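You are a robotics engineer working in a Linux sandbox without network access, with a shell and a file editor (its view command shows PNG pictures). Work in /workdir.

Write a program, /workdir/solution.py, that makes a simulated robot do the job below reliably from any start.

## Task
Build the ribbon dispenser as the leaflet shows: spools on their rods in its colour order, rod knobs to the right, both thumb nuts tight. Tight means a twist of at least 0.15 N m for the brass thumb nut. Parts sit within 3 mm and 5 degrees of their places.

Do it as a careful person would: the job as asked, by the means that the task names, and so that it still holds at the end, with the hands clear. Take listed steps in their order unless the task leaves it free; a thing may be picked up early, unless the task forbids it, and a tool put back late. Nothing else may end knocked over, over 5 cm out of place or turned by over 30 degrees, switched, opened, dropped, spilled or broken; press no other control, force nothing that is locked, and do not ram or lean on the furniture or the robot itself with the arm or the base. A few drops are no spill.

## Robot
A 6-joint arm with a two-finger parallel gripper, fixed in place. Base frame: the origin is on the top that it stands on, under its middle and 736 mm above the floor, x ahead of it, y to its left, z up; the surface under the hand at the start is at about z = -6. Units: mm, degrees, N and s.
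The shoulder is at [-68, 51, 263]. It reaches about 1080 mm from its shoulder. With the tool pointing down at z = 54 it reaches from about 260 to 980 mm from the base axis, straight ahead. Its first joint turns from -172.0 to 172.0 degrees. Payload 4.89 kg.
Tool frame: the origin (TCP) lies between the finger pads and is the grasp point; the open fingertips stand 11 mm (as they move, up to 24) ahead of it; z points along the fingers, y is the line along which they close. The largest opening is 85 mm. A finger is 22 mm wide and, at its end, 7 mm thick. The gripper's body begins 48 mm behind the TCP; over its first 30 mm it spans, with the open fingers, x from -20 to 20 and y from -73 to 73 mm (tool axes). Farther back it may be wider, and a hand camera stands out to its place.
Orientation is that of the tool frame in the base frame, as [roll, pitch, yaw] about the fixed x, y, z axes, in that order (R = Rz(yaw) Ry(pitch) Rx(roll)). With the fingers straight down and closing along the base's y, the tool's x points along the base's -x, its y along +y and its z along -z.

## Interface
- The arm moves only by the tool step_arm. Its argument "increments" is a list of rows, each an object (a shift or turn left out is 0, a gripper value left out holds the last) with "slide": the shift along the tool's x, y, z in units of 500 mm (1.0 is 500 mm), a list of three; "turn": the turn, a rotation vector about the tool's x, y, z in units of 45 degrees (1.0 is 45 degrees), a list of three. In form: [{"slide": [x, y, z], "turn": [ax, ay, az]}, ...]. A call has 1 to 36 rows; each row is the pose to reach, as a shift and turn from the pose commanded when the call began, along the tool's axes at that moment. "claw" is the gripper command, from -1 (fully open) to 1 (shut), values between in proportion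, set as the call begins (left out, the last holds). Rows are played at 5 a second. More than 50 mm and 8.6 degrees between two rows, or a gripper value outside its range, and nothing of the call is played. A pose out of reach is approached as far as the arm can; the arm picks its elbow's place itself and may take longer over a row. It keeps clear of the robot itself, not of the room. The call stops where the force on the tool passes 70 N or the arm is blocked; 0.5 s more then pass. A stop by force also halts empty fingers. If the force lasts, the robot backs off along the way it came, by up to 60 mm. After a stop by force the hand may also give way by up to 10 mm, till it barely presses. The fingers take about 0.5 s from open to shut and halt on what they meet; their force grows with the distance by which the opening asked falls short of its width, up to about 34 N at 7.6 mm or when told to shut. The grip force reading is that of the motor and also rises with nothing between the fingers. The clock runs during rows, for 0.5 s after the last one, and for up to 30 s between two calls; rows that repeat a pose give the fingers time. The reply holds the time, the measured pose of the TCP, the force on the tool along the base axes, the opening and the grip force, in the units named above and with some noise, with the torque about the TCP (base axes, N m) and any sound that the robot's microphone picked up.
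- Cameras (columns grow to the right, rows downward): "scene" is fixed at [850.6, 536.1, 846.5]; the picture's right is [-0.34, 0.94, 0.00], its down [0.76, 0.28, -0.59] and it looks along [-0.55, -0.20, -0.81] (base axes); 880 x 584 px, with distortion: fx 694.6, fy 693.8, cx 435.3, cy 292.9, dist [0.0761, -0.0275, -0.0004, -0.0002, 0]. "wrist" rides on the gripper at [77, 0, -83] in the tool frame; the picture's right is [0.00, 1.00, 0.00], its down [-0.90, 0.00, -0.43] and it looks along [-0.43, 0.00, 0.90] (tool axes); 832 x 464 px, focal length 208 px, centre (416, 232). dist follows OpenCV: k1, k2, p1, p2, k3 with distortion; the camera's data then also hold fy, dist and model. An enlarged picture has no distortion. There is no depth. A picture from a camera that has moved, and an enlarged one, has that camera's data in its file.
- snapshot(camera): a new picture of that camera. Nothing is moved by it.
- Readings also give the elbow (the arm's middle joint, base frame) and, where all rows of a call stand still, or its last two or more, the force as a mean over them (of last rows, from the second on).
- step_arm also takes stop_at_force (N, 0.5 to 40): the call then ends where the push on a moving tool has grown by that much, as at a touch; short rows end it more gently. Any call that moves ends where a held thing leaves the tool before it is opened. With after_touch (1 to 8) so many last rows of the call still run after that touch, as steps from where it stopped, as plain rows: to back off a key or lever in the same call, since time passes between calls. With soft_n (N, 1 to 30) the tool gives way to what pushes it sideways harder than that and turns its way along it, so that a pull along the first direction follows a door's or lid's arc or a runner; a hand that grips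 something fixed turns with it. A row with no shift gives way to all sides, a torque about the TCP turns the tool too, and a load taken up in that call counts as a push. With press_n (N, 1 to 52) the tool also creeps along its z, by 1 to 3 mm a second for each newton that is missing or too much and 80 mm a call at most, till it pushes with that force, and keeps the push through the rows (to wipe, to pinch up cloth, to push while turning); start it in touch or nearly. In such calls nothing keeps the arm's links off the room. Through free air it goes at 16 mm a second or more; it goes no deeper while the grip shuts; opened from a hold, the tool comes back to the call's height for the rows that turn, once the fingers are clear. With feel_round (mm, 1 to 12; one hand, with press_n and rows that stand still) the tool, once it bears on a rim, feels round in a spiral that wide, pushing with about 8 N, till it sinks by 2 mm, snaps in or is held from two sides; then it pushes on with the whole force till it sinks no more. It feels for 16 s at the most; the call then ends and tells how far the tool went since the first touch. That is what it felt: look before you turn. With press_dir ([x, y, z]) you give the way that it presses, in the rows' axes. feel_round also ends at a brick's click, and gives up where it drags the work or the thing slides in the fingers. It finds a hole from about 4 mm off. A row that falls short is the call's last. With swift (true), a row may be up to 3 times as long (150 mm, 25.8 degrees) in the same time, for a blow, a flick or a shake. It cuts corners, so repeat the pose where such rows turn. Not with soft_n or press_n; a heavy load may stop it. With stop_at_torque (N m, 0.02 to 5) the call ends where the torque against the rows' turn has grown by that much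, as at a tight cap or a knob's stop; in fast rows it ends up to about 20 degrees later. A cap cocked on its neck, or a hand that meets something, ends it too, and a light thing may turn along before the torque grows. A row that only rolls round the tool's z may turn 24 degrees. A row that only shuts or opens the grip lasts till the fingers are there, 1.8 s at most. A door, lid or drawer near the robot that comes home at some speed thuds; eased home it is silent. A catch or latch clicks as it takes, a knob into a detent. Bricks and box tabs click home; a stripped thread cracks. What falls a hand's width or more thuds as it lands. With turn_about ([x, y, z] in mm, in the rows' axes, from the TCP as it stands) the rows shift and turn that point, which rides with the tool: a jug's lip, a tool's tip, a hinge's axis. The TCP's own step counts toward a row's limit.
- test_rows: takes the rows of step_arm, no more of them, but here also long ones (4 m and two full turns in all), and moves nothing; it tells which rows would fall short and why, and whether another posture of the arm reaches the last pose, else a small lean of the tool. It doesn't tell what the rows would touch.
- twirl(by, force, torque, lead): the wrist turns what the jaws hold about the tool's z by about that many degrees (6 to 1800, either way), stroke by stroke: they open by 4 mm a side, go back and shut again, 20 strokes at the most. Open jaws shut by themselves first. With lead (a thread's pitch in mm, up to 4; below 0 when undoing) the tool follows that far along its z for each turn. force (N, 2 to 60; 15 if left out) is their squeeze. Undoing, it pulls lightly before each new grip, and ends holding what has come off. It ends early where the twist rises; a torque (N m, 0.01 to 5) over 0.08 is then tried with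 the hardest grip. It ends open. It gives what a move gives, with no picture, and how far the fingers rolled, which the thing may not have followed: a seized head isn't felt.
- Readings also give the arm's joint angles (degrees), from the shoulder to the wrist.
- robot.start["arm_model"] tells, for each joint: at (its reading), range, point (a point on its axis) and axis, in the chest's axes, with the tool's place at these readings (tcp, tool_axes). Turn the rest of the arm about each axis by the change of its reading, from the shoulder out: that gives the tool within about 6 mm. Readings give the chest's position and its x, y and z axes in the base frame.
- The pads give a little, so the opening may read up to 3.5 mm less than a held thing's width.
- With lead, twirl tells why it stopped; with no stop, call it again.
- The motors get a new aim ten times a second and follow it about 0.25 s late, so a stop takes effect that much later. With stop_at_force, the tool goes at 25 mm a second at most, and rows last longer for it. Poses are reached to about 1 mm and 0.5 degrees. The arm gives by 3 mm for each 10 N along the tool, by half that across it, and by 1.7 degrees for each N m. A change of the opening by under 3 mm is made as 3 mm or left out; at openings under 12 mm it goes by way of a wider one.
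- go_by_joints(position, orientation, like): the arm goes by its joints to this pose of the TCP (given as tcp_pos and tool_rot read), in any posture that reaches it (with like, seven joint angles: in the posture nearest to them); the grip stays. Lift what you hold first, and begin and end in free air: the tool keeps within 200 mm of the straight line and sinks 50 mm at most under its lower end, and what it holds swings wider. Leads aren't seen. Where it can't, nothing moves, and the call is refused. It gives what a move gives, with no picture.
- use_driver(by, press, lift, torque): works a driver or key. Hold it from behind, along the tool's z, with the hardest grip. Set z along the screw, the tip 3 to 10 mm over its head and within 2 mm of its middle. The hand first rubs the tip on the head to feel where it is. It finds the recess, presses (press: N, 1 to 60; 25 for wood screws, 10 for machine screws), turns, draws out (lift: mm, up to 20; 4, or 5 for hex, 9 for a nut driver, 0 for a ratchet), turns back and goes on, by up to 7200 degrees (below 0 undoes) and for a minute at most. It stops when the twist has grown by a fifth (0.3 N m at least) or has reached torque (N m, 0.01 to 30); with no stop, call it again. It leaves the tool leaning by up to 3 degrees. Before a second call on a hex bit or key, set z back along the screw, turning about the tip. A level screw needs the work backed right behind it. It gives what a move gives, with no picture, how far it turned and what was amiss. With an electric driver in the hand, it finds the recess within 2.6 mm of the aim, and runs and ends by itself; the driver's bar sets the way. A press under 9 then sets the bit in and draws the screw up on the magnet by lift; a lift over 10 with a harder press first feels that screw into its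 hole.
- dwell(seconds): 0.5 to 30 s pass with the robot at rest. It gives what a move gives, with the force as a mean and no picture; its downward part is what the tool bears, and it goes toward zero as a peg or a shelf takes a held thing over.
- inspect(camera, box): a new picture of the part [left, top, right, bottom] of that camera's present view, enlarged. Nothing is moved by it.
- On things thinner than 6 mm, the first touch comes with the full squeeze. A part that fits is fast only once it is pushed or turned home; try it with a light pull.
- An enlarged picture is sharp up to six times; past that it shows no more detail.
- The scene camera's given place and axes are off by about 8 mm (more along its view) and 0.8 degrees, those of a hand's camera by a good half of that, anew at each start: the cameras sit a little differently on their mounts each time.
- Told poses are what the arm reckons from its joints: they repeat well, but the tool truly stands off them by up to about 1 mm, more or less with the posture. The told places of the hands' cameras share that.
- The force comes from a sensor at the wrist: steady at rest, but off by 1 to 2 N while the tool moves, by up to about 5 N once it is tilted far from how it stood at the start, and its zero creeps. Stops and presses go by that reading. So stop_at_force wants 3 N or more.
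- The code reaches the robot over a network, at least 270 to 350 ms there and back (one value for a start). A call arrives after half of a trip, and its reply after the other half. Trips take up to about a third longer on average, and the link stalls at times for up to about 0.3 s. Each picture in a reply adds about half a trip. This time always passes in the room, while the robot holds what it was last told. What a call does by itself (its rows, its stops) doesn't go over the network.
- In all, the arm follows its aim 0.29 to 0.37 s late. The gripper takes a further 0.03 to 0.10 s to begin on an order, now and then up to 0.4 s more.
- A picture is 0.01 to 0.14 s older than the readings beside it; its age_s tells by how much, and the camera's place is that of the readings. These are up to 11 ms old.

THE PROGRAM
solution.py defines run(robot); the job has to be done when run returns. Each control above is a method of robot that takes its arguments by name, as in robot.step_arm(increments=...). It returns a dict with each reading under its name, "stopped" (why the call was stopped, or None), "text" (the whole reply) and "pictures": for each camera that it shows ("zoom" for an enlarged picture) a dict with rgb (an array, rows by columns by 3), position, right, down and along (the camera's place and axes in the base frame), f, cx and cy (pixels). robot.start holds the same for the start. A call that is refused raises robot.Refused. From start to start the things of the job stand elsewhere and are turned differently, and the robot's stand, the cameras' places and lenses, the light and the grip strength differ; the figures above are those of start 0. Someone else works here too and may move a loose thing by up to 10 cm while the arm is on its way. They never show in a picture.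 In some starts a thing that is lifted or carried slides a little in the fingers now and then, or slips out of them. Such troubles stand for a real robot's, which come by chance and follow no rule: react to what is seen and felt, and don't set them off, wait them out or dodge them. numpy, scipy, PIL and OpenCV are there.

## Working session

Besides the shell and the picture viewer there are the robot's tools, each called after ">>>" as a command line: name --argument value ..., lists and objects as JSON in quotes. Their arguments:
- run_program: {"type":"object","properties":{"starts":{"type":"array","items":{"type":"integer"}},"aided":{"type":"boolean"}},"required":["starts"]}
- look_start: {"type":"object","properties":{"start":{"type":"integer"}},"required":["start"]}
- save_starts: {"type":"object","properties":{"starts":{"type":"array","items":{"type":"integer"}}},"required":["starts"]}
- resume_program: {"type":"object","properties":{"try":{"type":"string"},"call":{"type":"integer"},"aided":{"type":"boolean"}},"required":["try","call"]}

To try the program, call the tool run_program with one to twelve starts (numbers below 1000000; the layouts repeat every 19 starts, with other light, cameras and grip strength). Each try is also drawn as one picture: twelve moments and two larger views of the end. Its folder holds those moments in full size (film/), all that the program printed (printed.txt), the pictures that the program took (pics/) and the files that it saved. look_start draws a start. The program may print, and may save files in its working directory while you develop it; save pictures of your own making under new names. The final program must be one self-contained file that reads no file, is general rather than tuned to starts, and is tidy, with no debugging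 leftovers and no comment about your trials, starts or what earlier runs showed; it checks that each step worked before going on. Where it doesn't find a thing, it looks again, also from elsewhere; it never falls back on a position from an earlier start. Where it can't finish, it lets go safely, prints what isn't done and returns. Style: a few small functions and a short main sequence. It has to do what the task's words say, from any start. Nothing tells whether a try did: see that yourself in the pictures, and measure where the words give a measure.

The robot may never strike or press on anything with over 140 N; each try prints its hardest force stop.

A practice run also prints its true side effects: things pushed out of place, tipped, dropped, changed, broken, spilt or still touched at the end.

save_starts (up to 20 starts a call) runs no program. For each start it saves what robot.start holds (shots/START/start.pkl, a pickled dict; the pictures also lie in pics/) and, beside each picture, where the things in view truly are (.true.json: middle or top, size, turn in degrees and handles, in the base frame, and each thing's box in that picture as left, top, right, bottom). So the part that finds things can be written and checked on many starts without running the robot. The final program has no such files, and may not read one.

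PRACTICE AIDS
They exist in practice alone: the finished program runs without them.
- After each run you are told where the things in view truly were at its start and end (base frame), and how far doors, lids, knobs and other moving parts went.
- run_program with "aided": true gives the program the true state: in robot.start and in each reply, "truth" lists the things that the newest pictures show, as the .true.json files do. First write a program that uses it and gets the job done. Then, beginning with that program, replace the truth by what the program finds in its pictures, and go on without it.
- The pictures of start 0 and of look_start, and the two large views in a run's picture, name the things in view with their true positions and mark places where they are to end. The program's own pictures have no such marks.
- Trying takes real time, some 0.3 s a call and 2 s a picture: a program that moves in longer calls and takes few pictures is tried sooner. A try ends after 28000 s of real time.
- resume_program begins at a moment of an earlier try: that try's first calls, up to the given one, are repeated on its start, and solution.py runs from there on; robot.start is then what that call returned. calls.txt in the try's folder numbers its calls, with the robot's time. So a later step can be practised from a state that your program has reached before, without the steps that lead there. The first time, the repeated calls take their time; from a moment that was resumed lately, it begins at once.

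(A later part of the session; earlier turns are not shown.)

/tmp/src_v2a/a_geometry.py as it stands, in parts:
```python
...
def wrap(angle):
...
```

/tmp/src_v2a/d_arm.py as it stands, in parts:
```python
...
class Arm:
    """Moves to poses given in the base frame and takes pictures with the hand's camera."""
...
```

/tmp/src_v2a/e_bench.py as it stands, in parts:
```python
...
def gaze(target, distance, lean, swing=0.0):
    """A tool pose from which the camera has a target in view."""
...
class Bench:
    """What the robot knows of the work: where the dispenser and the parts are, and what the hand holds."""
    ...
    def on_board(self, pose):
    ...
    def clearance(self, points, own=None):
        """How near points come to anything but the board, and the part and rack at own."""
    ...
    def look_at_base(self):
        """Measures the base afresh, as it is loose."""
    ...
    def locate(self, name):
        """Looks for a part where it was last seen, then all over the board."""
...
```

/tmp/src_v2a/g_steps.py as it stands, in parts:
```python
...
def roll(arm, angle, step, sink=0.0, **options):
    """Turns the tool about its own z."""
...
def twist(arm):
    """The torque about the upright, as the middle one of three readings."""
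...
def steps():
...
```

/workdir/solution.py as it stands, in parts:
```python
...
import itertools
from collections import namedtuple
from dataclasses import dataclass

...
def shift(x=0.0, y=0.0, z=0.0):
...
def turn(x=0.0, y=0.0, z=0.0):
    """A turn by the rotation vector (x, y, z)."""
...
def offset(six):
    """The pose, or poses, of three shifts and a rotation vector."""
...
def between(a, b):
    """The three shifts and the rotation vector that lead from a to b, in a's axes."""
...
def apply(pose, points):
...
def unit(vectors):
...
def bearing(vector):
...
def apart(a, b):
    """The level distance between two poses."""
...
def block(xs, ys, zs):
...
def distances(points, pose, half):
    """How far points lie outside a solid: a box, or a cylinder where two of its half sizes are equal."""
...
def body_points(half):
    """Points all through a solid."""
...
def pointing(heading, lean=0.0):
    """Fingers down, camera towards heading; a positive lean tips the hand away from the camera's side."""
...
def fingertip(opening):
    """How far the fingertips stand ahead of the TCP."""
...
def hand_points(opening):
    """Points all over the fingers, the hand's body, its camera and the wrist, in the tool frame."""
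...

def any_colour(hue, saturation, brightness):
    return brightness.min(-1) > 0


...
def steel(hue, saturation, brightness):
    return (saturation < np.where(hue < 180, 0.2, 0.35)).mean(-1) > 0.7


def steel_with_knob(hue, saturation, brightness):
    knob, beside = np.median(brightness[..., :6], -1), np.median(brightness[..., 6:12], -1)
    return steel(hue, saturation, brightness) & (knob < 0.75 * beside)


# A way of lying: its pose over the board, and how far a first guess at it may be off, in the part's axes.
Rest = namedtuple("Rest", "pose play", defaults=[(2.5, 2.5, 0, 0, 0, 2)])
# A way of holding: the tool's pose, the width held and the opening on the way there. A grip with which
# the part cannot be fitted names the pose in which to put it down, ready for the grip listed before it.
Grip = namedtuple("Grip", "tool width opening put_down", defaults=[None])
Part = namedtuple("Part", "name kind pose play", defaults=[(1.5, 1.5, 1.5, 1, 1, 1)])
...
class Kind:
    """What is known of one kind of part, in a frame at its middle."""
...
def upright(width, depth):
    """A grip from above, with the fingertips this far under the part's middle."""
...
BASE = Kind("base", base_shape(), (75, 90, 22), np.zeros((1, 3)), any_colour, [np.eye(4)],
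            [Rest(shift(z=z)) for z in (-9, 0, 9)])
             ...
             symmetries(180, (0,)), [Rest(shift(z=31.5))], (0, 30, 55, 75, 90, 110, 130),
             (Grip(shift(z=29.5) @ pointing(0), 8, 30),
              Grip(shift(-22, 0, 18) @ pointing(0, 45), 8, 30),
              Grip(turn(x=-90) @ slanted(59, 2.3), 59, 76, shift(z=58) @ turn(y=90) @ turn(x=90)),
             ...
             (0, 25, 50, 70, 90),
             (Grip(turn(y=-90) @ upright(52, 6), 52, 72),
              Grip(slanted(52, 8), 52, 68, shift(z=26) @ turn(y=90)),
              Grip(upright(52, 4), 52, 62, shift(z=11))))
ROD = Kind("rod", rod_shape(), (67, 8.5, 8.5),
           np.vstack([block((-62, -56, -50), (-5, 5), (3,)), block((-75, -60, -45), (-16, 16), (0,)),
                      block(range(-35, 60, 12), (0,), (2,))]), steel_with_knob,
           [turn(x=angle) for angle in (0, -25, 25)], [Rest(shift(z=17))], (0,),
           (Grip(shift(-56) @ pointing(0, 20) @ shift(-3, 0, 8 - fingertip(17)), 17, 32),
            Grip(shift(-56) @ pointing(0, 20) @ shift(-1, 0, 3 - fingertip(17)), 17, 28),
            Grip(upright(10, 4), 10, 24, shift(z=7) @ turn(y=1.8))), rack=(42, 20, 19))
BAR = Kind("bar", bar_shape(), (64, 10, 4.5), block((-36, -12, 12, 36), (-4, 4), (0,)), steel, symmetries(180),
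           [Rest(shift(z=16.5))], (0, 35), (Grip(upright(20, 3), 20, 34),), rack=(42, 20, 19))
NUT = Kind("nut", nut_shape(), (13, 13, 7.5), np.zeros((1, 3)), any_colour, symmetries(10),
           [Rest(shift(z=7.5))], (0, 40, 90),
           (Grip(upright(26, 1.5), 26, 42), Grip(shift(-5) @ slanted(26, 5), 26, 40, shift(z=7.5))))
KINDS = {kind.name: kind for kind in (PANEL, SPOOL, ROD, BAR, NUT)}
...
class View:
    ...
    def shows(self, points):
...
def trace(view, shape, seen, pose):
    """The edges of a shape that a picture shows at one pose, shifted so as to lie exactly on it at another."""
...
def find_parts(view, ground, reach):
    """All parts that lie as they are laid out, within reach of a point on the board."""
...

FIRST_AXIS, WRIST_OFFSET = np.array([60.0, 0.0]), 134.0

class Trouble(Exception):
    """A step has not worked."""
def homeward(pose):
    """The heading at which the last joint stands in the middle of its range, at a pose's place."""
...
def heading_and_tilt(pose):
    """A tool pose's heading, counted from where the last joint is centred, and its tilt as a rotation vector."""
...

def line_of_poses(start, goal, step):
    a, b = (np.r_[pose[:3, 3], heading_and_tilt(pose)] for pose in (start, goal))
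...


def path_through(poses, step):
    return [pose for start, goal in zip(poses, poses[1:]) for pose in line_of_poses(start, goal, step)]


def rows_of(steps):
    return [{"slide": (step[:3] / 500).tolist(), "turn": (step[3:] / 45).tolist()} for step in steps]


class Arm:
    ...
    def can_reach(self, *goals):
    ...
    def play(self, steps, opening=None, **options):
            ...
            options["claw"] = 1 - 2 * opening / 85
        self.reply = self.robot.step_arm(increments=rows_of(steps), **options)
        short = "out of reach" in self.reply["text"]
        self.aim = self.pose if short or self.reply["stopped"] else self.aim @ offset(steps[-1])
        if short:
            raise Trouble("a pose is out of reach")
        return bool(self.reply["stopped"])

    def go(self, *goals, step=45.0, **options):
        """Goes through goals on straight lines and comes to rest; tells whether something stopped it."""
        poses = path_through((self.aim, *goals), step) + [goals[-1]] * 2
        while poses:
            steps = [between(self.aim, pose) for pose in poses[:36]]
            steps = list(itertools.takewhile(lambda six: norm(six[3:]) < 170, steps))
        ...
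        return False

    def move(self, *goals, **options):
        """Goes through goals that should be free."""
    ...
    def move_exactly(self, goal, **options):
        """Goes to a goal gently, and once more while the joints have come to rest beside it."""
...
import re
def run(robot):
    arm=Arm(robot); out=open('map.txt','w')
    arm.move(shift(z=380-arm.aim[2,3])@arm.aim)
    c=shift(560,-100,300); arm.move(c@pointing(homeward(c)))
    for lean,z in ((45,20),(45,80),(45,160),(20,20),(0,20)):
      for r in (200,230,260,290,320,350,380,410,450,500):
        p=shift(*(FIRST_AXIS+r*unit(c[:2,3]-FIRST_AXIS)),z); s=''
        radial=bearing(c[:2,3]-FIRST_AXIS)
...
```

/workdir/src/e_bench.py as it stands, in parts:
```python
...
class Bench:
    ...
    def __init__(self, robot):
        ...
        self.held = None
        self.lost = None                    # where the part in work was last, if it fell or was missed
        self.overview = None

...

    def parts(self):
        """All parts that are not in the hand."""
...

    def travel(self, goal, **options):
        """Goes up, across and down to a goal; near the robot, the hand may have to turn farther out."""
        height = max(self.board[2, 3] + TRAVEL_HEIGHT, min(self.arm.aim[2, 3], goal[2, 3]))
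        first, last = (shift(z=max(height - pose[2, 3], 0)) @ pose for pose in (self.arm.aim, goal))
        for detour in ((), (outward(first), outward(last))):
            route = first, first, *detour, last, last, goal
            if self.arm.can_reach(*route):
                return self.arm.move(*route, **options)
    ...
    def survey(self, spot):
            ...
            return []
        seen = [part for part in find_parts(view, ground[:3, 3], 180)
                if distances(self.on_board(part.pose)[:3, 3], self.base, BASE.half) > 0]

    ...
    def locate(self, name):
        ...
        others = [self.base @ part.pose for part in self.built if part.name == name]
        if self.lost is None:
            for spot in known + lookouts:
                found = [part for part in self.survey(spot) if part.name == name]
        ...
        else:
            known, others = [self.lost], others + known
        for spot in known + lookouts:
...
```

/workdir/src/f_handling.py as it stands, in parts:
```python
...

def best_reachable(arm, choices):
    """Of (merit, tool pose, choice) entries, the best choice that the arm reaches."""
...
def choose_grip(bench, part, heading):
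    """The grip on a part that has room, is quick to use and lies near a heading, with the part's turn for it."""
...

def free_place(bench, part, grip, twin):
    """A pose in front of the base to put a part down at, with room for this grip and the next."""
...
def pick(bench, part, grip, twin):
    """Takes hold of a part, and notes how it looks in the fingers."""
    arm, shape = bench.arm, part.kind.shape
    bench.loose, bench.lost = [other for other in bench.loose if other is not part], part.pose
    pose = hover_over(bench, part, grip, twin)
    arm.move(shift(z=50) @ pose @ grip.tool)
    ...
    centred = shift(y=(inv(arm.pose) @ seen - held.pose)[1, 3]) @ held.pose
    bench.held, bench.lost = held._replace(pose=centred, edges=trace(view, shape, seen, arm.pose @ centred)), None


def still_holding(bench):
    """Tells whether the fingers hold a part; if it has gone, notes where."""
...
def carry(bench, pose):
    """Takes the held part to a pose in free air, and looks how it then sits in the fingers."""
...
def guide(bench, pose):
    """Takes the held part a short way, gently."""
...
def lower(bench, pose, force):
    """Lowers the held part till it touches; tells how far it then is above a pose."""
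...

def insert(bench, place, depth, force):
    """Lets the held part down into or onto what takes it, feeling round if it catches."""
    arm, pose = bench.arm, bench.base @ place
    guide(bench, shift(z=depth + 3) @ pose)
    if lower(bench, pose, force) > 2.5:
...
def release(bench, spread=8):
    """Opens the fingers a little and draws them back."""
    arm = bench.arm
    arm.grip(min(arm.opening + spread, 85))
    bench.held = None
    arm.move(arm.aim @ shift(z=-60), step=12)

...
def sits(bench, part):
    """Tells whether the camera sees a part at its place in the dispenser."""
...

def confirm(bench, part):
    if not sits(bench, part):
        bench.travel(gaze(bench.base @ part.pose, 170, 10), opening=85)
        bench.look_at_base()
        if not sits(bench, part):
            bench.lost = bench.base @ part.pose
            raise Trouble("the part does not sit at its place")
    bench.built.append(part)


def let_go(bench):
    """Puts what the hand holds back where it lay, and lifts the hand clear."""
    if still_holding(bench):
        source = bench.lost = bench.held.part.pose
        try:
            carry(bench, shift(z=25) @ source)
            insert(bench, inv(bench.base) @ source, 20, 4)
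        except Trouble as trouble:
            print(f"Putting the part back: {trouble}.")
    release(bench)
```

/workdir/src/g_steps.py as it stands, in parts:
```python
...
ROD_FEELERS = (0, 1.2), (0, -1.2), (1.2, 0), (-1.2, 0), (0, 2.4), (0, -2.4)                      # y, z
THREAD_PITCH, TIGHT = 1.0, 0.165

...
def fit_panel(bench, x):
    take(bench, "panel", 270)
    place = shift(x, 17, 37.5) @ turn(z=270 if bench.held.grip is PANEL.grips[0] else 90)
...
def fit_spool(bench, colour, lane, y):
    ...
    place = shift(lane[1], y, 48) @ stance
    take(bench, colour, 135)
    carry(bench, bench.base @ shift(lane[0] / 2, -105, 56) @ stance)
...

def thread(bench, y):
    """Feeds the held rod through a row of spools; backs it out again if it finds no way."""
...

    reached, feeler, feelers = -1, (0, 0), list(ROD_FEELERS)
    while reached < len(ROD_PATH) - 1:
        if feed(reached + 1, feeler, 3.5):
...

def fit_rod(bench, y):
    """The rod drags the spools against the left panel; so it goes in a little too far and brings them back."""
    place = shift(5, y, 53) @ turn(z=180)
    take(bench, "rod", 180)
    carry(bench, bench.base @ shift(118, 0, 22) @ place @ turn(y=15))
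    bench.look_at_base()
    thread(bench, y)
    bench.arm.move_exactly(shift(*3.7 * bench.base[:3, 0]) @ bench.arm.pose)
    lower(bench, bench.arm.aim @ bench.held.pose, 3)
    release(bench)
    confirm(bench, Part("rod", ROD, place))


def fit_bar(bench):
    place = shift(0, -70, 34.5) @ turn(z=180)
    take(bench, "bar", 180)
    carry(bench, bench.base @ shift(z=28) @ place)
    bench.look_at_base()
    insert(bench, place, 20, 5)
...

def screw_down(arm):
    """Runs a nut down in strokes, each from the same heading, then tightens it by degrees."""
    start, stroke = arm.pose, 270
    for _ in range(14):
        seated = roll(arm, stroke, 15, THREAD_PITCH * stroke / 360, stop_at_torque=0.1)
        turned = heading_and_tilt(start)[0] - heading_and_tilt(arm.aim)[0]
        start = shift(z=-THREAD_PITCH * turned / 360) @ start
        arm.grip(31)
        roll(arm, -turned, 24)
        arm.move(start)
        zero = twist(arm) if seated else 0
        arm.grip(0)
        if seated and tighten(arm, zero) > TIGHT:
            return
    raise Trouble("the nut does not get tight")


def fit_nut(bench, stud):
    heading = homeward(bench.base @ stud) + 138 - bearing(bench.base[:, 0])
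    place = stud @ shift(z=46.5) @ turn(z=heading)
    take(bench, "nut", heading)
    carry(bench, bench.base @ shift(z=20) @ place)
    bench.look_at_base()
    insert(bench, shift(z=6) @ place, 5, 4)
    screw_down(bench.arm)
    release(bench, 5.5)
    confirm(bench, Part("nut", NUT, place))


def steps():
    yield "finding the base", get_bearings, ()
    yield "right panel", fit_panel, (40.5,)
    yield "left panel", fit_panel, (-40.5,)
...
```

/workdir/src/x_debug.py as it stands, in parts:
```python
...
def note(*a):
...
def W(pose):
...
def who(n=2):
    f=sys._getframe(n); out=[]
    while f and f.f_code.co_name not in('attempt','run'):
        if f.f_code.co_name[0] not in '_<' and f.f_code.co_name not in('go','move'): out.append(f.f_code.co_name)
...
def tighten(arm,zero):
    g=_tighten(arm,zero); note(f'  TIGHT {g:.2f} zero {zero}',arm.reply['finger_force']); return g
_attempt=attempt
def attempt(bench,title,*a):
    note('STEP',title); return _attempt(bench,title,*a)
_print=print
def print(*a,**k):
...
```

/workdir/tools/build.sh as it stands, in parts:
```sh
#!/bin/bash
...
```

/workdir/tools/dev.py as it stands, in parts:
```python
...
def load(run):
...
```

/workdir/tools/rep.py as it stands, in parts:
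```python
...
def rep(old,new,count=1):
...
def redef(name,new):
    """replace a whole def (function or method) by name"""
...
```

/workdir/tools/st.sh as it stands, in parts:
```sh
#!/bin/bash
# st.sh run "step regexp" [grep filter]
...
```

View /tmp/m.png

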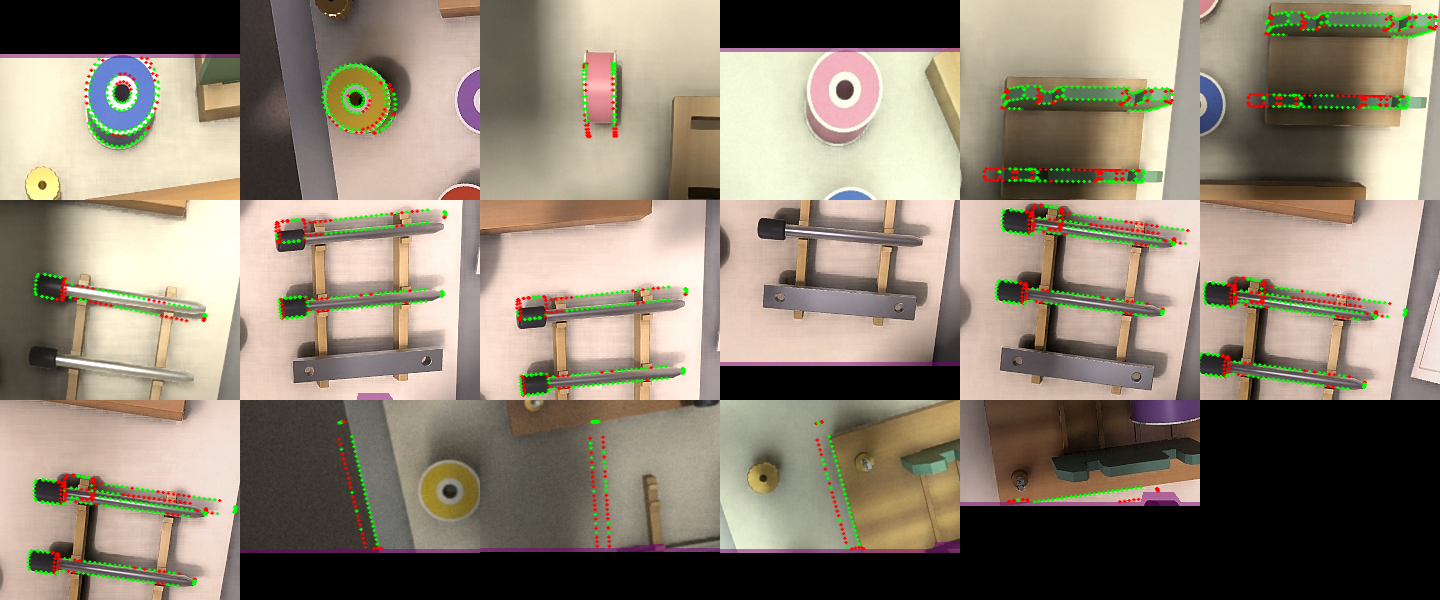

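```bash
cd /workdir && python3 - <<'E'
import sys; sys.path.insert(0,'tools')
from rep import *
# --- vision
redef('steel_with_knob','''
def steel_with_knob(hue, saturation, brightness):
    dark_knob = np.sort(brightness[..., :6])[..., 4] < 0.48 * brightness[..., 6:].max(-1)
    return dark_knob & in_picture(hue, saturation, brightness) & steel(hue, saturation, brightness)
''')
rep("any_colour","in_picture",3)
rep("np.where(hue < 180, 0.2, 0.35)","np.where(hue < 180, 0.2, 0.42)")
rep("block((-62, -56, -50), (-5, 5), (3,))","block((-62, -56, -50), (-4, 4), (2,))")
rep("""Rest = namedtuple("Rest", "pose play", defaults=[(2.5, 2.5, 0, 0, 0, 2)])""","""Rest = namedtuple("Rest", "pose play", defaults=[(4, 2.5, 0, 0, 0, 2)])""")
rep('''# A way of holding: the tool's pose, the width held and the opening on the way there. A grip with which
# the part cannot be fitted names the pose in which to put it down, ready for the grip listed before it.
Grip = namedtuple("Grip", "tool width opening put_down", defaults=[None])''',
'''# A way of holding: the tool's pose, the width held, the opening on the way there and the pose in which
# it puts the part down. A grip with which the part cannot be fitted serves to ready it for the one before.
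Grip = namedtuple("Grip", "tool width opening put_down fits", defaults=[False])''')
rep("Grip(shift(z=29.5) @ pointing(0), 8, 30)","Grip(shift(z=29.5) @ pointing(0), 8, 30, shift(z=29.5), fits=True)")
rep("Grip(shift(-22, 0, 18) @ pointing(0, 45), 8, 30)","Grip(shift(-22, 0, 18) @ pointing(0, 45), 8, 30, shift(z=29.5), fits=True)")
rep("Grip(turn(y=-90) @ upright(52, 6), 52, 72)","Grip(turn(y=-90) @ upright(52, 6), 52, 72, shift(z=26) @ turn(y=90), fits=True)")
rep("8 - fingertip(17)), 17, 32)","8 - fingertip(17)), 17, 32, ROD_LYING, fits=True)")
rep("3 - fingertip(17)), 17, 28)","3 - fingertip(17)), 17, 28, ROD_LYING, fits=True)")
rep("Grip(upright(10, 4), 10, 24, shift(z=7) @ turn(y=1.8))), rack=(42, 20, 19))","Grip(upright(10, 4), 10, 24, ROD_LYING)), support=0.5, rack=(42, 20, 19))")
rep('ROD = Kind("rod"','ROD_LYING = shift(z=7) @ turn(y=1.8)\nROD = Kind("rod"')
rep("(Grip(upright(20, 3), 20, 34),)","(Grip(upright(20, 3), 20, 34, shift(z=4.5), fits=True),)")
rep("(Grip(upright(26, 1.5), 26, 42), Grip(shift(-5)","(Grip(upright(26, 1.5), 26, 42, shift(z=7.5), fits=True),\n            Grip(shift(-5)")
# --- arm
rep("FIRST_AXIS, WRIST_OFFSET = np.array([60.0, 0.0]), 134.0","FIRST_AXIS, WRIST_OFFSET, HAND_LENGTH = np.array([60.0, 0.0]), 134.0, 256.0")
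redef('line_of_poses','''
def uncramped(pose):
    """A tool pose, shifted outward if the wrist is so near that the arm would meet the robot's body."""
    wrist = apply(pose, (0, 0, -HAND_LENGTH))
    spoke, least = wrist[:2] - FIRST_AXIS, 285 + 0.45 * max(275 - wrist[2], 0)
    return shift(*unit(spoke) * max(least - norm(spoke), 0)) @ pose


def line_of_poses(start, goal, step):
    a, b = (np.r_[pose[:3, 3], heading_and_tilt(pose)] for pose in (start, goal))
    count = int(max(norm(b[:3] - a[:3]) / step, (abs(b[3] - a[3]) + norm(b[4:] - a[4:])) / 8.4)) + 1
    poses = [start]
    for p in np.linspace(a, b, count + 1)[1:]:
        way = between(poses[-1], uncramped(shift(*p[:3]) @ turn(*p[4:]) @ pointing(p[3])))
        poses += list(poses[-1] @ offset(np.linspace(0 * way, way, int(norm(way[:3]) / step) + 2)[1:]))
    return poses[1:]
''')
rep("""        poses = path_through((self.aim, *goals), step) + [goals[-1]] * 2
""","""        poses = path_through((self.aim, *goals), step)
        poses += poses[-1:] * 2
""")
redef('path_through','''
def path_through(poses, step):
    path = [poses[0]]
    for goal in poses[1:]:
        path += line_of_poses(path[-1], uncramped(goal), step)
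    return path[1:]
''')
rep("""        self.reply = self.robot.step_arm(increments=rows_of(steps), **options)
""","""        try:
            self.reply = self.robot.step_arm(increments=rows_of(steps), **options)
        except self.robot.Refused as refusal:
            raise Trouble("a move was refused") from refusal
""")
# --- bench
redef('outward','')
redef('travel','''
    def travel(self, goal, **options):
        """Goes up, across and down to a goal."""
        height = max(self.board[2, 3] + TRAVEL_HEIGHT, min(self.arm.aim[2, 3], goal[2, 3]))
        first, last = (shift(z=max(height - pose[2, 3], 0)) @ pose for pose in (self.arm.aim, goal))
        self.arm.move(first, first, last, last, goal, **options)
''')
rep("""        self.lost = None                    # where the part in work was last, if it fell or was missed
""","""        self.lost = {}                      # by name, where a part was last if it fell or was missed
""")
rep('''    def parts(self):''','''    def over_base(self, points):
        return (abs(apply(inv(self.base), points)[..., :2]) < BASE.half[:2]).all(-1).any()

    def parts(self):''')
rep("""        seen = [part for part in find_parts(view, ground[:3, 3], 180)
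                if distances(self.on_board(part.pose)[:3, 3], self.base, BASE.half) > 0]""",
"""        seen = [part for part in find_parts(view, ground[:3, 3], 180) if not self.over_base(part.pose[:3, 3])]""")
rep("        if self.lost is None:\n","        if name not in self.lost:\n")
rep("[self.lost], others + known","[self.lost[name]], others + known")
# --- handling
redef('best_reachable','''
def is_handy(tool):
    """Tells whether the arm's joints have some play left at a tool pose."""
    return abs(heading_and_tilt(tool)[0] - homeward(tool)) < 160 and apart(uncramped(shift(z=-12) @ tool), tool) == 0


def best_reachable(arm, choices):
    """Of (merit, tool pose, choice) entries, the best choice that the arm reaches."""
    for _, tool, choice in best_first(entry for entry in choices if is_handy(entry[1]))[:80]:
        if arm.can_reach(shift(z=TRAVEL_HEIGHT) @ tool, shift(z=-10) @ tool):
            return choice
    raise Trouble("there is no room for the hand")
''')
redef('free_place','''
def free_place(bench, kind, source, grip):
    """A pose in front of the base to put a part down at, with room for this grip and the next."""
    following = next((a for a, b in zip(kind.grips, kind.grips[1:]) if b is grip), grip)
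    body = body_points(kind.half)
    points = np.vstack([body, *(apply(each.tool, hand_points(each.opening)) for each in (grip, following))])
    choices = []
    for x, y, heading in itertools.product(range(-240, 241, 20), range(-150, -49, 20), range(0, 360, 45)):
        pose = bench.board @ shift(x, y) @ turn(z=heading) @ grip.put_down
        near = apart(pose, source) < 300 and norm(pose[:2, 3] - FIRST_AXIS) > 330
        if near and bench.clearance(apply(pose, body), source) > 8:
            room = bench.clearance(apply(pose, points), source)
            way = apart(pose, source) + abs(x) + 2 * norm(between(source, pose)[3:])
            seen = bench.overview.shows(apply(pose, body)).all()
            if room > 4:
                choices.append((min(room, 12) + 10 * seen - way / 60, pose @ grip.tool, pose))
    return best_reachable(bench.arm, choices)
''')
rep("""    bench.loose, bench.lost = [other for other in bench.loose if other is not part], part.pose
""","""    bench.loose, bench.lost[part.name] = [other for other in bench.loose if other is not part], part.pose
""")
rep("""    bench.held, bench.lost = held._replace(pose=centred, edges=trace(view, shape, seen, arm.pose @ centred)), None
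""","""    bench.held = held._replace(pose=centred, edges=trace(view, shape, seen, arm.pose @ centred))
""")
redef('still_holding','''
def hand_is_empty(bench):
    """Notes that the held part is now wherever the hand left it."""
    if bench.held:
        bench.lost[bench.held.part.name], bench.held = bench.arm.pose @ bench.held.pose, None


def still_holding(bench):
    if bench.held and abs(bench.arm.opening - bench.held.grip.width) > 3.5:
        hand_is_empty(bench)
    return bench.held is not None
''')
rep("""    bench.held = None
    arm.move(arm.aim @ shift(z=-60), step=12)""","""    hand_is_empty(bench)
    arm.move(arm.aim @ shift(z=-60), step=12)""")
redef('take','''
def put_down(bench, pose):
    carry(bench, shift(z=22) @ pose)
    guide(bench, shift(z=5) @ pose)
    if abs(lower(bench, pose, 4)) > 4:
        raise Trouble("the part does not rest where it should")
    release(bench, 14)


def take(bench, part, heading):
    """Gets a part into a grip in which it can be fitted, putting it down in between if need be."""
    for _ in range(5):
        grip, twin = choose_grip(bench, part, heading)
        if grip.fits:
            return pick(bench, part, grip, twin)
        pose = free_place(bench, part.kind, part.pose @ twin, grip)
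        pick(bench, part, grip, twin)
        put_down(bench, pose)
        level = 1 - abs(pose[2, :3])
        part = part._replace(pose=pose, play=np.r_[5 * level, 3 - 3 * level].round())
        bench.loose.append(part)
        del bench.lost[part.name]
    raise Trouble("there is no room for the hand")
''')
redef('confirm','''
def confirm(bench, part):
    """Counts a part as built if it is seen at its place, from here or else from above."""
    bench.lost[part.name] = bench.base @ part.pose
    if not sits(bench, part):
        bench.travel(gaze(bench.base @ part.pose, 170, 10), opening=85)
        bench.look_at_base()
        if not sits(bench, part):
            raise Trouble(f"the {part.kind.name} does not sit at its place")
    bench.built.append(part)
    del bench.lost[part.name]
''')
redef('let_go','''
def let_go(bench):
    """Puts what the hand holds back where it lay, or else beside the base, and draws the hand back."""
    with suppress(Trouble):
        if still_holding(bench):
            kind, pose = bench.held.part.kind, bench.held.part.pose
            if bench.over_base(apply(pose, body_points(kind.half))):
                pose = free_place(bench, kind, pose, bench.held.grip)
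            return put_down(bench, pose)
    with suppress(Trouble):
        release(bench)
''')
rep("from collections import namedtuple\n","from collections import Counter, namedtuple\nfrom contextlib import suppress\n")
# --- steps
rep('take(bench, "panel", 270)','take(bench, bench.locate("panel"), 270)')
rep('take(bench, colour, 135)','take(bench, bench.locate(colour), 135)')
rep('take(bench, "bar", 180)','take(bench, bench.locate("bar"), 180)')
rep('''def thread(bench, y):''','''def progress(bench, pose, y):
    """How many points of its path through a row a rod at this pose has passed."""
    tip = apply(inv(bench.base) @ pose, (ROD.half[0], 0, 0))
    in_row = norm(tip[1:] - (y, 55)) < 14 and pose[:3, 0] @ bench.base[:3, 0] < -0.8
    return sum(x > tip[0] for x, *_ in ROD_PATH) if in_row else 0


def thread(bench, y):''')
rep("    reached, feeler, feelers = -1, (0, 0), list(ROD_FEELERS)\n","    reached, feeler, feelers = progress(bench, bench.arm.pose @ bench.held.pose, y) - 1, (0, 0), list(ROD_FEELERS)\n")
redef('fit_rod','''
def fit_rod(bench, y):
    """The rod drags the spools against the left panel; so it goes in a little too far and brings them back."""
    place, rod = shift(5, y, 53) @ turn(z=180), bench.locate("rod")
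    if "rod" in bench.lost and not progress(bench, rod.pose, y):
        confirm(bench, bench.built.pop())
    take(bench, rod, 180)
    if not progress(bench, bench.held.part.pose, y):
        carry(bench, bench.base @ shift(118, 0, 22) @ place @ turn(y=15))
        bench.look_at_base()
    thread(bench, y)
    bench.arm.move_exactly(shift(*3.7 * bench.base[:3, 0]) @ bench.arm.pose)
    lower(bench, bench.arm.aim @ bench.held.pose, 3)
    release(bench)
    bench.built[-3:] = [spool._replace(pose=shift(x, y, 51.5) @ turn(y=90))
                        for spool, x in zip(bench.built[-3:], (-23.5, 0, 23.5))]
    confirm(bench, Part("rod", ROD, place))
''')
redef('screw_down','''
def screw_down(arm):
    """Runs the held nut down in strokes, then tightens it by degrees."""
    home = homeward(arm.pose)
    start = shift(*arm.pose[:3, 3]) @ pointing(home + HALF_STROKE)
    for _ in range(14):
        before = heading_and_tilt(arm.aim)[0]
        stroke = max(before - home + HALF_STROKE, 0)
        seated = roll(arm, stroke, 15, THREAD_PITCH * stroke / 360, stop_at_torque=0.1)
        after = heading_and_tilt(arm.aim)[0]
        start = shift(z=THREAD_PITCH * (after - before) / 360) @ start
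        arm.grip(31)
        roll(arm, after - home - HALF_STROKE, 24)
        arm.move(start)
        zero = twist(arm) if seated else 0
        arm.grip(0)
        if abs(arm.opening - NUT.grips[0].width) > 3.5:
            raise Trouble("the nut is not on its stud")
        if seated and tighten(arm, zero) > TIGHT:
            return
    raise Trouble("the nut does not get tight")
''')
rep("THREAD_PITCH, TIGHT = 1.0, 0.165","THREAD_PITCH, HALF_STROKE, TIGHT = 1.0, 135.0, 0.165")
redef('fit_nut','''
def fit_nut(bench, stud):
    heading = homeward(bench.base @ stud) + HALF_STROKE - bearing(bench.base[:, 0])
    place = stud @ shift(z=46.5) @ turn(z=heading)
    take(bench, bench.locate("nut"), heading)
    if apart(bench.held.part.pose, bench.base @ stud) > 3:
        carry(bench, bench.base @ shift(z=20) @ place)
        bench.look_at_base()
        insert(bench, shift(z=6) @ place, 5, 4)
    hand_is_empty(bench)
    screw_down(bench.arm)
    release(bench, 5.5)
    confirm(bench, Part("nut", NUT, place))
''')
rep('''    yield "finding the base", get_bearings, ()
''','')
redef('attempt','''
def build(bench):
    """Works through the steps, beginning one anew if it goes wrong; returns the titles of those left."""
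    tries = Counter()
    while (todo := list(steps())[len(bench.built):]) and tries[todo[0][0]] < TRIES:
        title, step, arguments = todo[0]
        tries[title] += 1
        try:
            if not bench.racks:
                get_bearings(bench)
            step(bench, *arguments)
        except Trouble as trouble:
            print(f"{title}: {trouble}.")
            let_go(bench)
    return [title for title, *_ in todo]


def inspect_work(bench):
    """Lifts the hand clear and looks at the dispenser; returns the titles of the parts that are not at their places."""
    doubtful = [(title, part) for (title, *_), part in zip(steps(), bench.built)]
    for lean, swing in ((15, 0), (15, 90), (15, -90)):
        with suppress(Trouble):
            if doubtful:
                bench.travel(gaze(bench.base @ shift(z=50), 220, lean, swing), opening=85)
                bench.look_at_base()
                doubtful = [(title, part) for title, part in doubtful if not sits(bench, part)]
    return [title for title, _ in doubtful]
''')
redef('run','''
def run(robot):
    bench = Bench(robot)
    left = build(bench)
    left = inspect_work(bench) + left
    print("Not done: " + ", ".join(left) if left else "The dispenser is built.")
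''')
rep("THREAD_PITCH, HALF_STROKE, TIGHT = 1.0, 135.0, 0.165","THREAD_PITCH, HALF_STROKE, TIGHT = 1.0, 135.0, 0.165\nTRIES = 8")
rep("hand_is_empty","part_with",4)
rep('''    """Notes that the held part is now wherever the hand left it."""''','''    """Notes that the held part no longer goes with the hand."""''')
# --- debug
rep('''_attempt=attempt
def attempt(bench,title,*a):
    note('STEP',title); return _attempt(bench,title,*a)
''','''def _wrapstep(f):
    def _g(bench,*a):
        note('STEP',f.__name__,*[x for x in a if isinstance(x,(str,int,float))],len(bench.built)); return f(bench,*a)
    return _g
get_bearings,fit_panel,fit_spool,fit_rod,fit_bar,fit_nut,inspect_work=map(_wrapstep,(get_bearings,fit_panel,fit_spool,fit_rod,fit_bar,fit_nut,inspect_work))
''')
rep("not in('attempt','run')","not in('build','run')")
E
tools/build.sh; grep -n "lost" solution.py | head -30
```

```text
1423 solution.py
748:        self.lost = {}                      # by name, where a part was last if it fell or was missed
871:        if name not in self.lost:
877:            known, others = [self.lost[name]], others + known
961:    bench.loose, bench.lost[part.name] = [other for other in bench.loose if other is not part], part.pose
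977:        bench.lost[bench.held.part.name], bench.held = bench.arm.pose @ bench.held.pose, None
1089:        del bench.lost[part.name]
1103:    bench.lost[part.name] = bench.base @ part.pose
1110:    del bench.lost[part.name]
1202:    if "rod" in bench.lost and not progress(bench, rod.pose, y):
```

```bash
cd /workdir && python3 - <<'E'
import sys; sys.path.insert(0,'tools')
from rep import *
redef('put_down','''
def put_down(bench, pose):
    carry(bench, shift(z=21) @ pose)
    insert(bench, pose, 18, 4)
    release(bench, 14)
''')
rep('def insert(bench, place, depth, force):','def insert(bench, pose, depth, force):')
rep("    arm, pose = bench.arm, bench.base @ place\n    guide(","    arm = bench.arm\n    guide(")
rep("insert(bench, place, ","insert(bench, bench.base @ place, ",2)
rep("insert(bench, shift(z=6) @ place","insert(bench, bench.base @ shift(z=6) @ place")
E
cat >> src/x_debug.py <<'E'
# drops of my own: INJECT maps a kind to the seconds after successive picks (None: no drop)
INJECT={}
_pick=pick
def pick(bench,part,grip,twin):
    DBG['drop']=None
    note('  PICK',part.name,'grip',[g is grip for g in part.kind.grips].index(True),between(bench.board,part.pose@twin@grip.tool)[:3],heading_and_tilt(part.pose@twin@grip.tool))
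    _pick(bench,part,grip,twin); q=INJECT.get(part.kind.name)
    if q:
        t=q.pop(0)
        if t is not None: DBG['drop']=bench.arm.reply['time']+t
_play2=Arm.play
def _iplay(self,steps,*a,**k):
    b=DBG['bench']; t=DBG.get('drop')
    if t is not None and b.held and not a and self.reply['time']+1+0.2*len(steps)>t:
        n=int(np.clip((t-self.reply['time']-1)/0.2,1,len(steps))); DBG['drop']=None
        _play2(self,steps[:n],**k); note('INJECT',b.held.part.name,W(self.pose@b.held.pose)[:3,3])
        _play2(self,np.zeros((2,6)),min(self.opening+10,85)); return True
    return _play2(self,steps,*a,**k)
Arm.play=_iplay
E
tools/build.sh
```

```text
1440 solution.py
```

>>> run_program --starts '[12,7]' --aided true

```text
start 12: the program ran to its end; ended at 1236 s after 618 calls; force stops 0; side effects: none; picture: runs/024_start12/film.png
truly, at the start (base frame, mm): green side panel middle [103.0, 353.0, 29.0], turned 47.0 degrees; green side panel middle [140.0, 393.0, 29.0], turned 47.0 degrees; spool rod middle [342.0, 600.0, 15.0], turned -133.0 degrees; spool rod middle [379.0, 641.0, 15.0], turned -133.0 degrees; pink ribbon spool middle [171.0, 250.0, 9.0], turned 47.0 degrees; red ribbon spool middle [500.0, 574.0, 9.0], turned -142.0 degrees; yellow ribbon spool middle [491.0, 451.0, 9.0], turned 47.0 degrees; teal ribbon spool middle [296.0, 170.0, 7.0], turned -37.0 degrees; purple ribbon spool middle [422.0, 526.0, 9.0], turned 128.0 degrees; blue ribbon spool middle [228.0, 319.0, 9.0], turned 47.0 degrees; guide bar middle [414.0, 685.0, 14.0], turned 137.0 degrees; brass thumb nut middle [347.0, 316.0, 5.0], turned -69.0 degrees; brass thumb nut middle [448.0, 386.0, 5.0], turned -146.0 degrees; cream work board middle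 [301.0, 443.0, 3.0], turned 47.0 degrees; dispenser base middle [282.0, 460.0, 23.0], turned 47.0 degrees
truly, at the end (base frame, mm): green side panel middle [241.0, 441.0, 35.0], turned 47.0 degrees; green side panel middle [297.0, 500.0, 35.0], turned 47.0 degrees; spool rod middle [252.0, 497.0, 51.0], turned -43.0 degrees; spool rod middle [296.0, 455.0, 51.0], turned -43.0 degrees; pink ribbon spool middle [276.0, 434.0, 49.0], turned 137.0 degrees; red ribbon spool middle [292.0, 451.0, 49.0], turned -43.0 degrees; yellow ribbon spool middle [307.0, 467.0, 49.0], turned 137.0 degrees; teal ribbon spool middle [232.0, 475.0, 49.0], turned -43.0 degrees; purple ribbon spool middle [247.0, 492.0, 49.0], turned -43.0 degrees; blue ribbon spool middle [263.0, 508.0, 49.0], turned 137.0 degrees; guide bar middle [333.0, 412.0, 32.0], turned 46.0 degrees; brass thumb nut middle [299.0, 375.0, 44.0], turned -82.0 degrees; brass thumb nut middle [367.0, 448.0, 44.0], turned -167.0 degrees; dispenser base middle [282.0, 459.0, 23.0], turned 47.0 degrees; cream work board middle [301.0, 443.0, 3.0], turned 47.0 degrees; leaflet middle [72.0, 635.0, 124.0], turned 42.0 degrees
purple spool: the part is not where it was.
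The dispenser is built.

start 7: the program ran to its end; ended at 1177 s after 575 calls; force stops 0; side effects: none; picture: runs/024_start7/film.png
truly, at the start (base frame, mm): green side panel middle [350.0, -111.0, 34.0], turned -48.0 degrees; green side panel middle [388.0, -151.0, 34.0], turned -48.0 degrees; spool rod middle [576.0, -371.0, 19.0], turned 132.0 degrees; spool rod middle [614.0, -411.0, 19.0], turned 132.0 degrees; pink ribbon spool middle [242.0, -170.0, 13.0], turned -48.0 degrees; red ribbon spool middle [545.0, -523.0, 13.0], turned -48.0 degrees; yellow ribbon spool middle [414.0, -506.0, 13.0], turned -48.0 degrees; teal ribbon spool middle [217.0, -297.0, 13.0], turned 18.0 degrees; purple ribbon spool middle [481.0, -453.0, 13.0], turned -48.0 degrees; blue ribbon spool middle [306.0, -233.0, 13.0], turned -48.0 degrees; guide bar middle [654.0, -450.0, 19.0], turned 42.0 degrees; brass thumb nut middle [290.0, -349.0, 10.0], turned -132.0 degrees; brass thumb nut middle [394.0, -438.0, 10.0], turned 46.0 degrees; leaflet middle [597.0, -40.0, 129.0], turned -46.0 degrees; dispenser base middle [441.0, -299.0, 27.0], turned -48.0 degrees; cream work board middle [423.0, -316.0, 7.0], turned -48.0 degrees
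truly, at the end (base frame, mm): green side panel middle [426.0, -257.0, 40.0], turned -48.0 degrees; green side panel middle [481.0, -317.0, 40.0], turned -48.0 degrees; spool rod middle [480.0, -270.0, 55.0], turned -137.0 degrees; spool rod middle [434.0, -311.0, 55.0], turned -137.0 degrees; pink ribbon spool middle [416.0, -291.0, 54.0], turned 43.0 degrees; red ribbon spool middle [431.0, -307.0, 54.0], turned 43.0 degrees; yellow ribbon spool middle [446.0, -324.0, 54.0], turned 43.0 degrees; teal ribbon spool middle [461.0, -250.0, 54.0], turned 43.0 degrees; purple ribbon spool middle [477.0, -266.0, 54.0], turned -137.0 degrees; blue ribbon spool middle [491.0, -283.0, 54.0], turned 43.0 degrees; guide bar middle [390.0, -345.0, 37.0], turned 132.0 degrees; brass thumb nut middle [423.0, -383.0, 49.0], turned -147.0 degrees; brass thumb nut middle [356.0, -309.0, 49.0], turned 25.0 degrees; dispenser base middle [441.0, -299.0, 27.0], turned -48.0 degrees; cream work board middle [423.0, -316.0, 7.0], turned -48.0 degrees; leaflet middle [597.0, -40.0, 129.0], turned -46.0 degrees
The dispenser is built.
```

```bash
cd /workdir && cp -r src /tmp/src_v2b && cat > tools/ev.py <<'E'
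# ev.py runs...: end errors from the truth of the last pictures (aided) or from the program's own last fits
exec(open('/workdir/tools/dev.py').read())
import re
T={'teal':[(-23.5,47,51.5)],'purple':[(0,47,51.5)],'blue':[(23.5,47,51.5)],'pink':[(-23.5,-13,51.5)],'red':[(0,-13,51.5)],'yellow':[(23.5,-13,51.5)],
'panel':[(-40.5,17,37.5),(40.5,17,37.5)],'rod':[(5,47,53),(5,-13,53)],'bar':[(0,-70,34.5)],'nut':[(-50,-70,46.5),(50,-70,46.5)]}
def short(n):
    for k in T:
        if k in n.split(): return k
for run in sys.argv[1:]:
    run=run.rstrip('/').split('/')[-1]
    P=[p for p in load(run) if 'rgb' in p]; d=open(f'/workdir/runs/{run}/debug.txt').read(); s=''
    tr=P[-1].get('truth')
    if tr:
        b=[t for t in tr if 'dispenser' in t['name']][0]; B=shift(*b['centre'])@shift(z=-25)@turn(z=b['yaw'])
        if abs(wrap(b['yaw']-bearing(P[-1]['board'][:,0])))>90: B=B@turn(z=180)
        for t in tr:
            k=short(t['name'])
            if k:
                e=min((apply(inv(B),t['centre'])-q for q in T[k]),key=norm)
                s+=f"{k[:3]} {e[0]:.1f}/{norm(e):.1f}{'!!' if norm(e)>2.5 else ''} "
    fin=d[d.rfind('STEP inspect'):]
    print(run,s,'| tight',re.findall(r'TIGHT (\S+)',d),'| sits',' '.join(x[1:] for x in re.findall(r'sits\S* (\S+)',fin)),'| feel',d.count('since the first touch'))
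E
python3 tools/ev.py runs/024_*; tools/st.sh 024_start7 "inspect" . 150; tools/st.sh 024_start7 "fit_rod 47" . 110 | tail -22
```

```text
024_start12 pan -0.6/1.1 pan -0.3/0.6 rod 2.3/2.5 rod 1.6/1.6 pin 1.1/1.3 red 1.0/1.1 yel -0.6/0.8 tea 1.1/1.3 pur 0.3/1.2 blu -0.6/0.9 bar 0.4/0.9 nut 0.2/0.6 nut -0.1/0.6  | tight ['0.15', '0.21', '0.20'] | sits .90 .95 .96 .81 .85 .63 .97 .79 .68 .68 .98 .77 .89 | feel 2
024_start7 pan -0.7/0.9 pan -0.4/0.9 rod -0.5/1.5 rod -0.8/0.8 pin 0.8/1.0 red -0.7/0.9 yel -1.6/1.7 tea 0.5/0.9 pur -0.4/2.0 blu -1.9/2.2 bar 0.1/1.4 nut 0.4/0.8 nut 0.6/0.8  | tight ['0.26', '0.17'] | sits .91 .97 .96 .78 .69 .69 .74 .57 .60 .73 .94 .88 .93 | feel 1
STEP inspect_work 13
 #561 t1168 travel<inspect_work [60 -6.9 175.6] F [-0.1 0.1 0.5] op 85.1 
 FIT v108 look_at_base<inspect_work 0.93 [-0 0.4 24.9] d [0.2 -0.6 -0.1 0 0 0.3] -true dispenser [-0.2 0.5 0.4] tilt 0
 FIT v109 sits<inspect_work 0.91 [40.7 17.6 37.3] d [-0.3 0.1 -0.1 0 0 -0.2] -true green side [0 0.6 -0.2] tilt 0
 FIT v110 sits<inspect_work 0.97 [-40.4 17.3 37.2] d [0.3 0.1 -0.2 0.1 0.1 -0] -true green side [0.4 -0.2 -0.3] tilt 0
 FIT v111 sits<inspect_work 0.96 [-22.2 47.6 51.5] d [-0.1 0.1 1.2 -0.2 0.1 -0] -true teal ribbo [-0.1 -0.3 -0] tilt 90
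 FIT v112 sits<inspect_work 0.78 [-1.3 47.4 51.5] d [-0.1 -0.1 -1.4 -0.2 -0.1 -0] -true purple rib [-1.8 -1.4 -0] tilt 90
 FIT v113 sits<inspect_work 0.69 [21.9 46.5 51.4] d [-0 -0.9 -1.8 -0.2 -0.1 -0] -true blue ribbo [-0.7 -1 -0.1] tilt 90
 FIT v114 sits<inspect_work 0.69 [4.8 47.8 52.9] d [0.4 -0.4 -0 -0 -0.3 0.3] -true spool rod [-0.7 -0.4 0.4] tilt 90
 FIT v115 sits<inspect_work 0.74 [-22.4 -13 51.5] d [-0 -0.5 1.2 -0 0.1 0] -true pink ribbo [0.3 -0.1 -0.1] tilt 90
 FIT v116 sits<inspect_work 0.57 [1 -12.9 51.4] d [0 -0.4 1 -0.3 0.1 -0] -true red ribbon [1.7 -0.1 -0.1] tilt 90
 FIT v117 sits<inspect_work 0.60 [21.4 -11.9 51.4] d [-0 0.7 -2.1 -0 -0.1 -0] -true yellow rib [-0.6 1.5 -0.1] tilt 90
 FIT v118 sits<inspect_work 0.73 [4.1 -12.9 52.9] d [0.8 0.3 -0 -0 -0.3 0.3] -true spool rod [-0.1 0.5 0.4] tilt 90
 FIT v119 sits<inspect_work 0.94 [-0.3 -69 34.4] d [0 -0.6 -0 0 -0.1 0.1] -true guide bar [0.5 -0.2 -0.1] tilt 0
 FIT v120 sits<inspect_work 0.88 [-50.3 -69.5 46.4] d [0.1 -0.1 0 -0 -0 0] -true brass thum [0.1 -0.4 -0.1] tilt 0
 FIT v121 sits<inspect_work 0.93 [49.9 -69.8 46.4] d [0.2 0.2 0 0.1 -0.1 0] -true brass thum [0.5 0.7 -0.1] tilt 0
PRINT The dispenser is built.
 #186 t406 grip<pick [144.7 -14.8 31.2] F [-0.2 0.5 0.5] op 16.7 
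 FIT v51 pick<pick 0.76 [144.7 50.1 16.6] d [0.6 0.1 -0.4 -0 -0.2 0.5] -true spool rod [-0.9 -0.4 0.1] tilt 90
 #189 t413 carry [180.1 47.8 104.8] F [0 -0.1 -1] op 16.7 
 FIT v52 look_at_held 0.97 [121.6 47.4 74.6] d [-0 -0.2 -0 0 0 -0] -true spool rod [-0 -0.8 0.1] tilt 105
 FIT v52 look_at_held 0.98 [121.9 47.4 75] d [-0.4 -0.2 -0.3 0 0.1 -0] -true spool rod [0.4 -0.8 0.5] tilt 105
 FIT v53 look_at_base 0.86 [0.1 -1.4 25.1] d [1.3 -1.6 0.1 0 0 0] -true dispenser [-0.1 -1.3 0.6] tilt 0
 #192 t416 feed<thread [174 45.3 103.4] F [0 0.6 -0.4] op 16.7 
 #193 t418 feed<thread [162.3 46.8 100.8] F [0.3 0.3 -0.5] op 16.7 
 #194 t420 feed<thread [156.4 45.8 98.8] F [1 1 0.3] Tz -0.13 op 16.7 
 #195 t422 feed<thread [150.1 46.4 98.9] F [0.7 1.5 -0.7] op 16.7 
 #196 t425 feed<thread [149 46.6 86.8] F [-0.1 -0.2 -0.2] op 16.7 
 #197 t427 feed<thread [140.1 46.4 83] F [0.1 0.7 -0.6] op 16.7 
 #198 t429 feed<thread [133.5 45.8 78.6] F [0.8 0.7 -0.7] op 16.7 
 #199 t432 feed<thread [118.4 46.1 75.5] F [0.7 0.9 -1.2] op 16.7 
 #200 t434 feed<thread [111.9 46.2 72.7] F [0.8 0.2 -1] op 16.7 
 #201 t436 feed<thread [100.8 46.1 68.3] F [0.5 0.9 -1.2] op 16.7 
 #202 t440 feed<thread [65.5 45.9 68.5] F [0.6 1.5 -1.3] op 16.7 
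 #203 t441 move_exactly [69.3 46 68.4] F [0.4 0.9 -1.3] op 16.7 
 #204 t443 lower [69.6 45.9 67] F [0.1 0.2 0.1] op 16.7 STOP
 #205 t444 grip<release [69.6 45.9 67] F [0.1 0.2 -0.1] op 25.3 
 #206 t447 release [90 45.9 123.7] F [0.1 -0.1 -1.2] op 25.3 
 FIT v54 sits<confirm 0.71 [4.7 45.7 53] d [0.3 -0.1 -0.1 -0 0 0] -true spool rod [-0.2 -0.3 0.5] tilt 90
```

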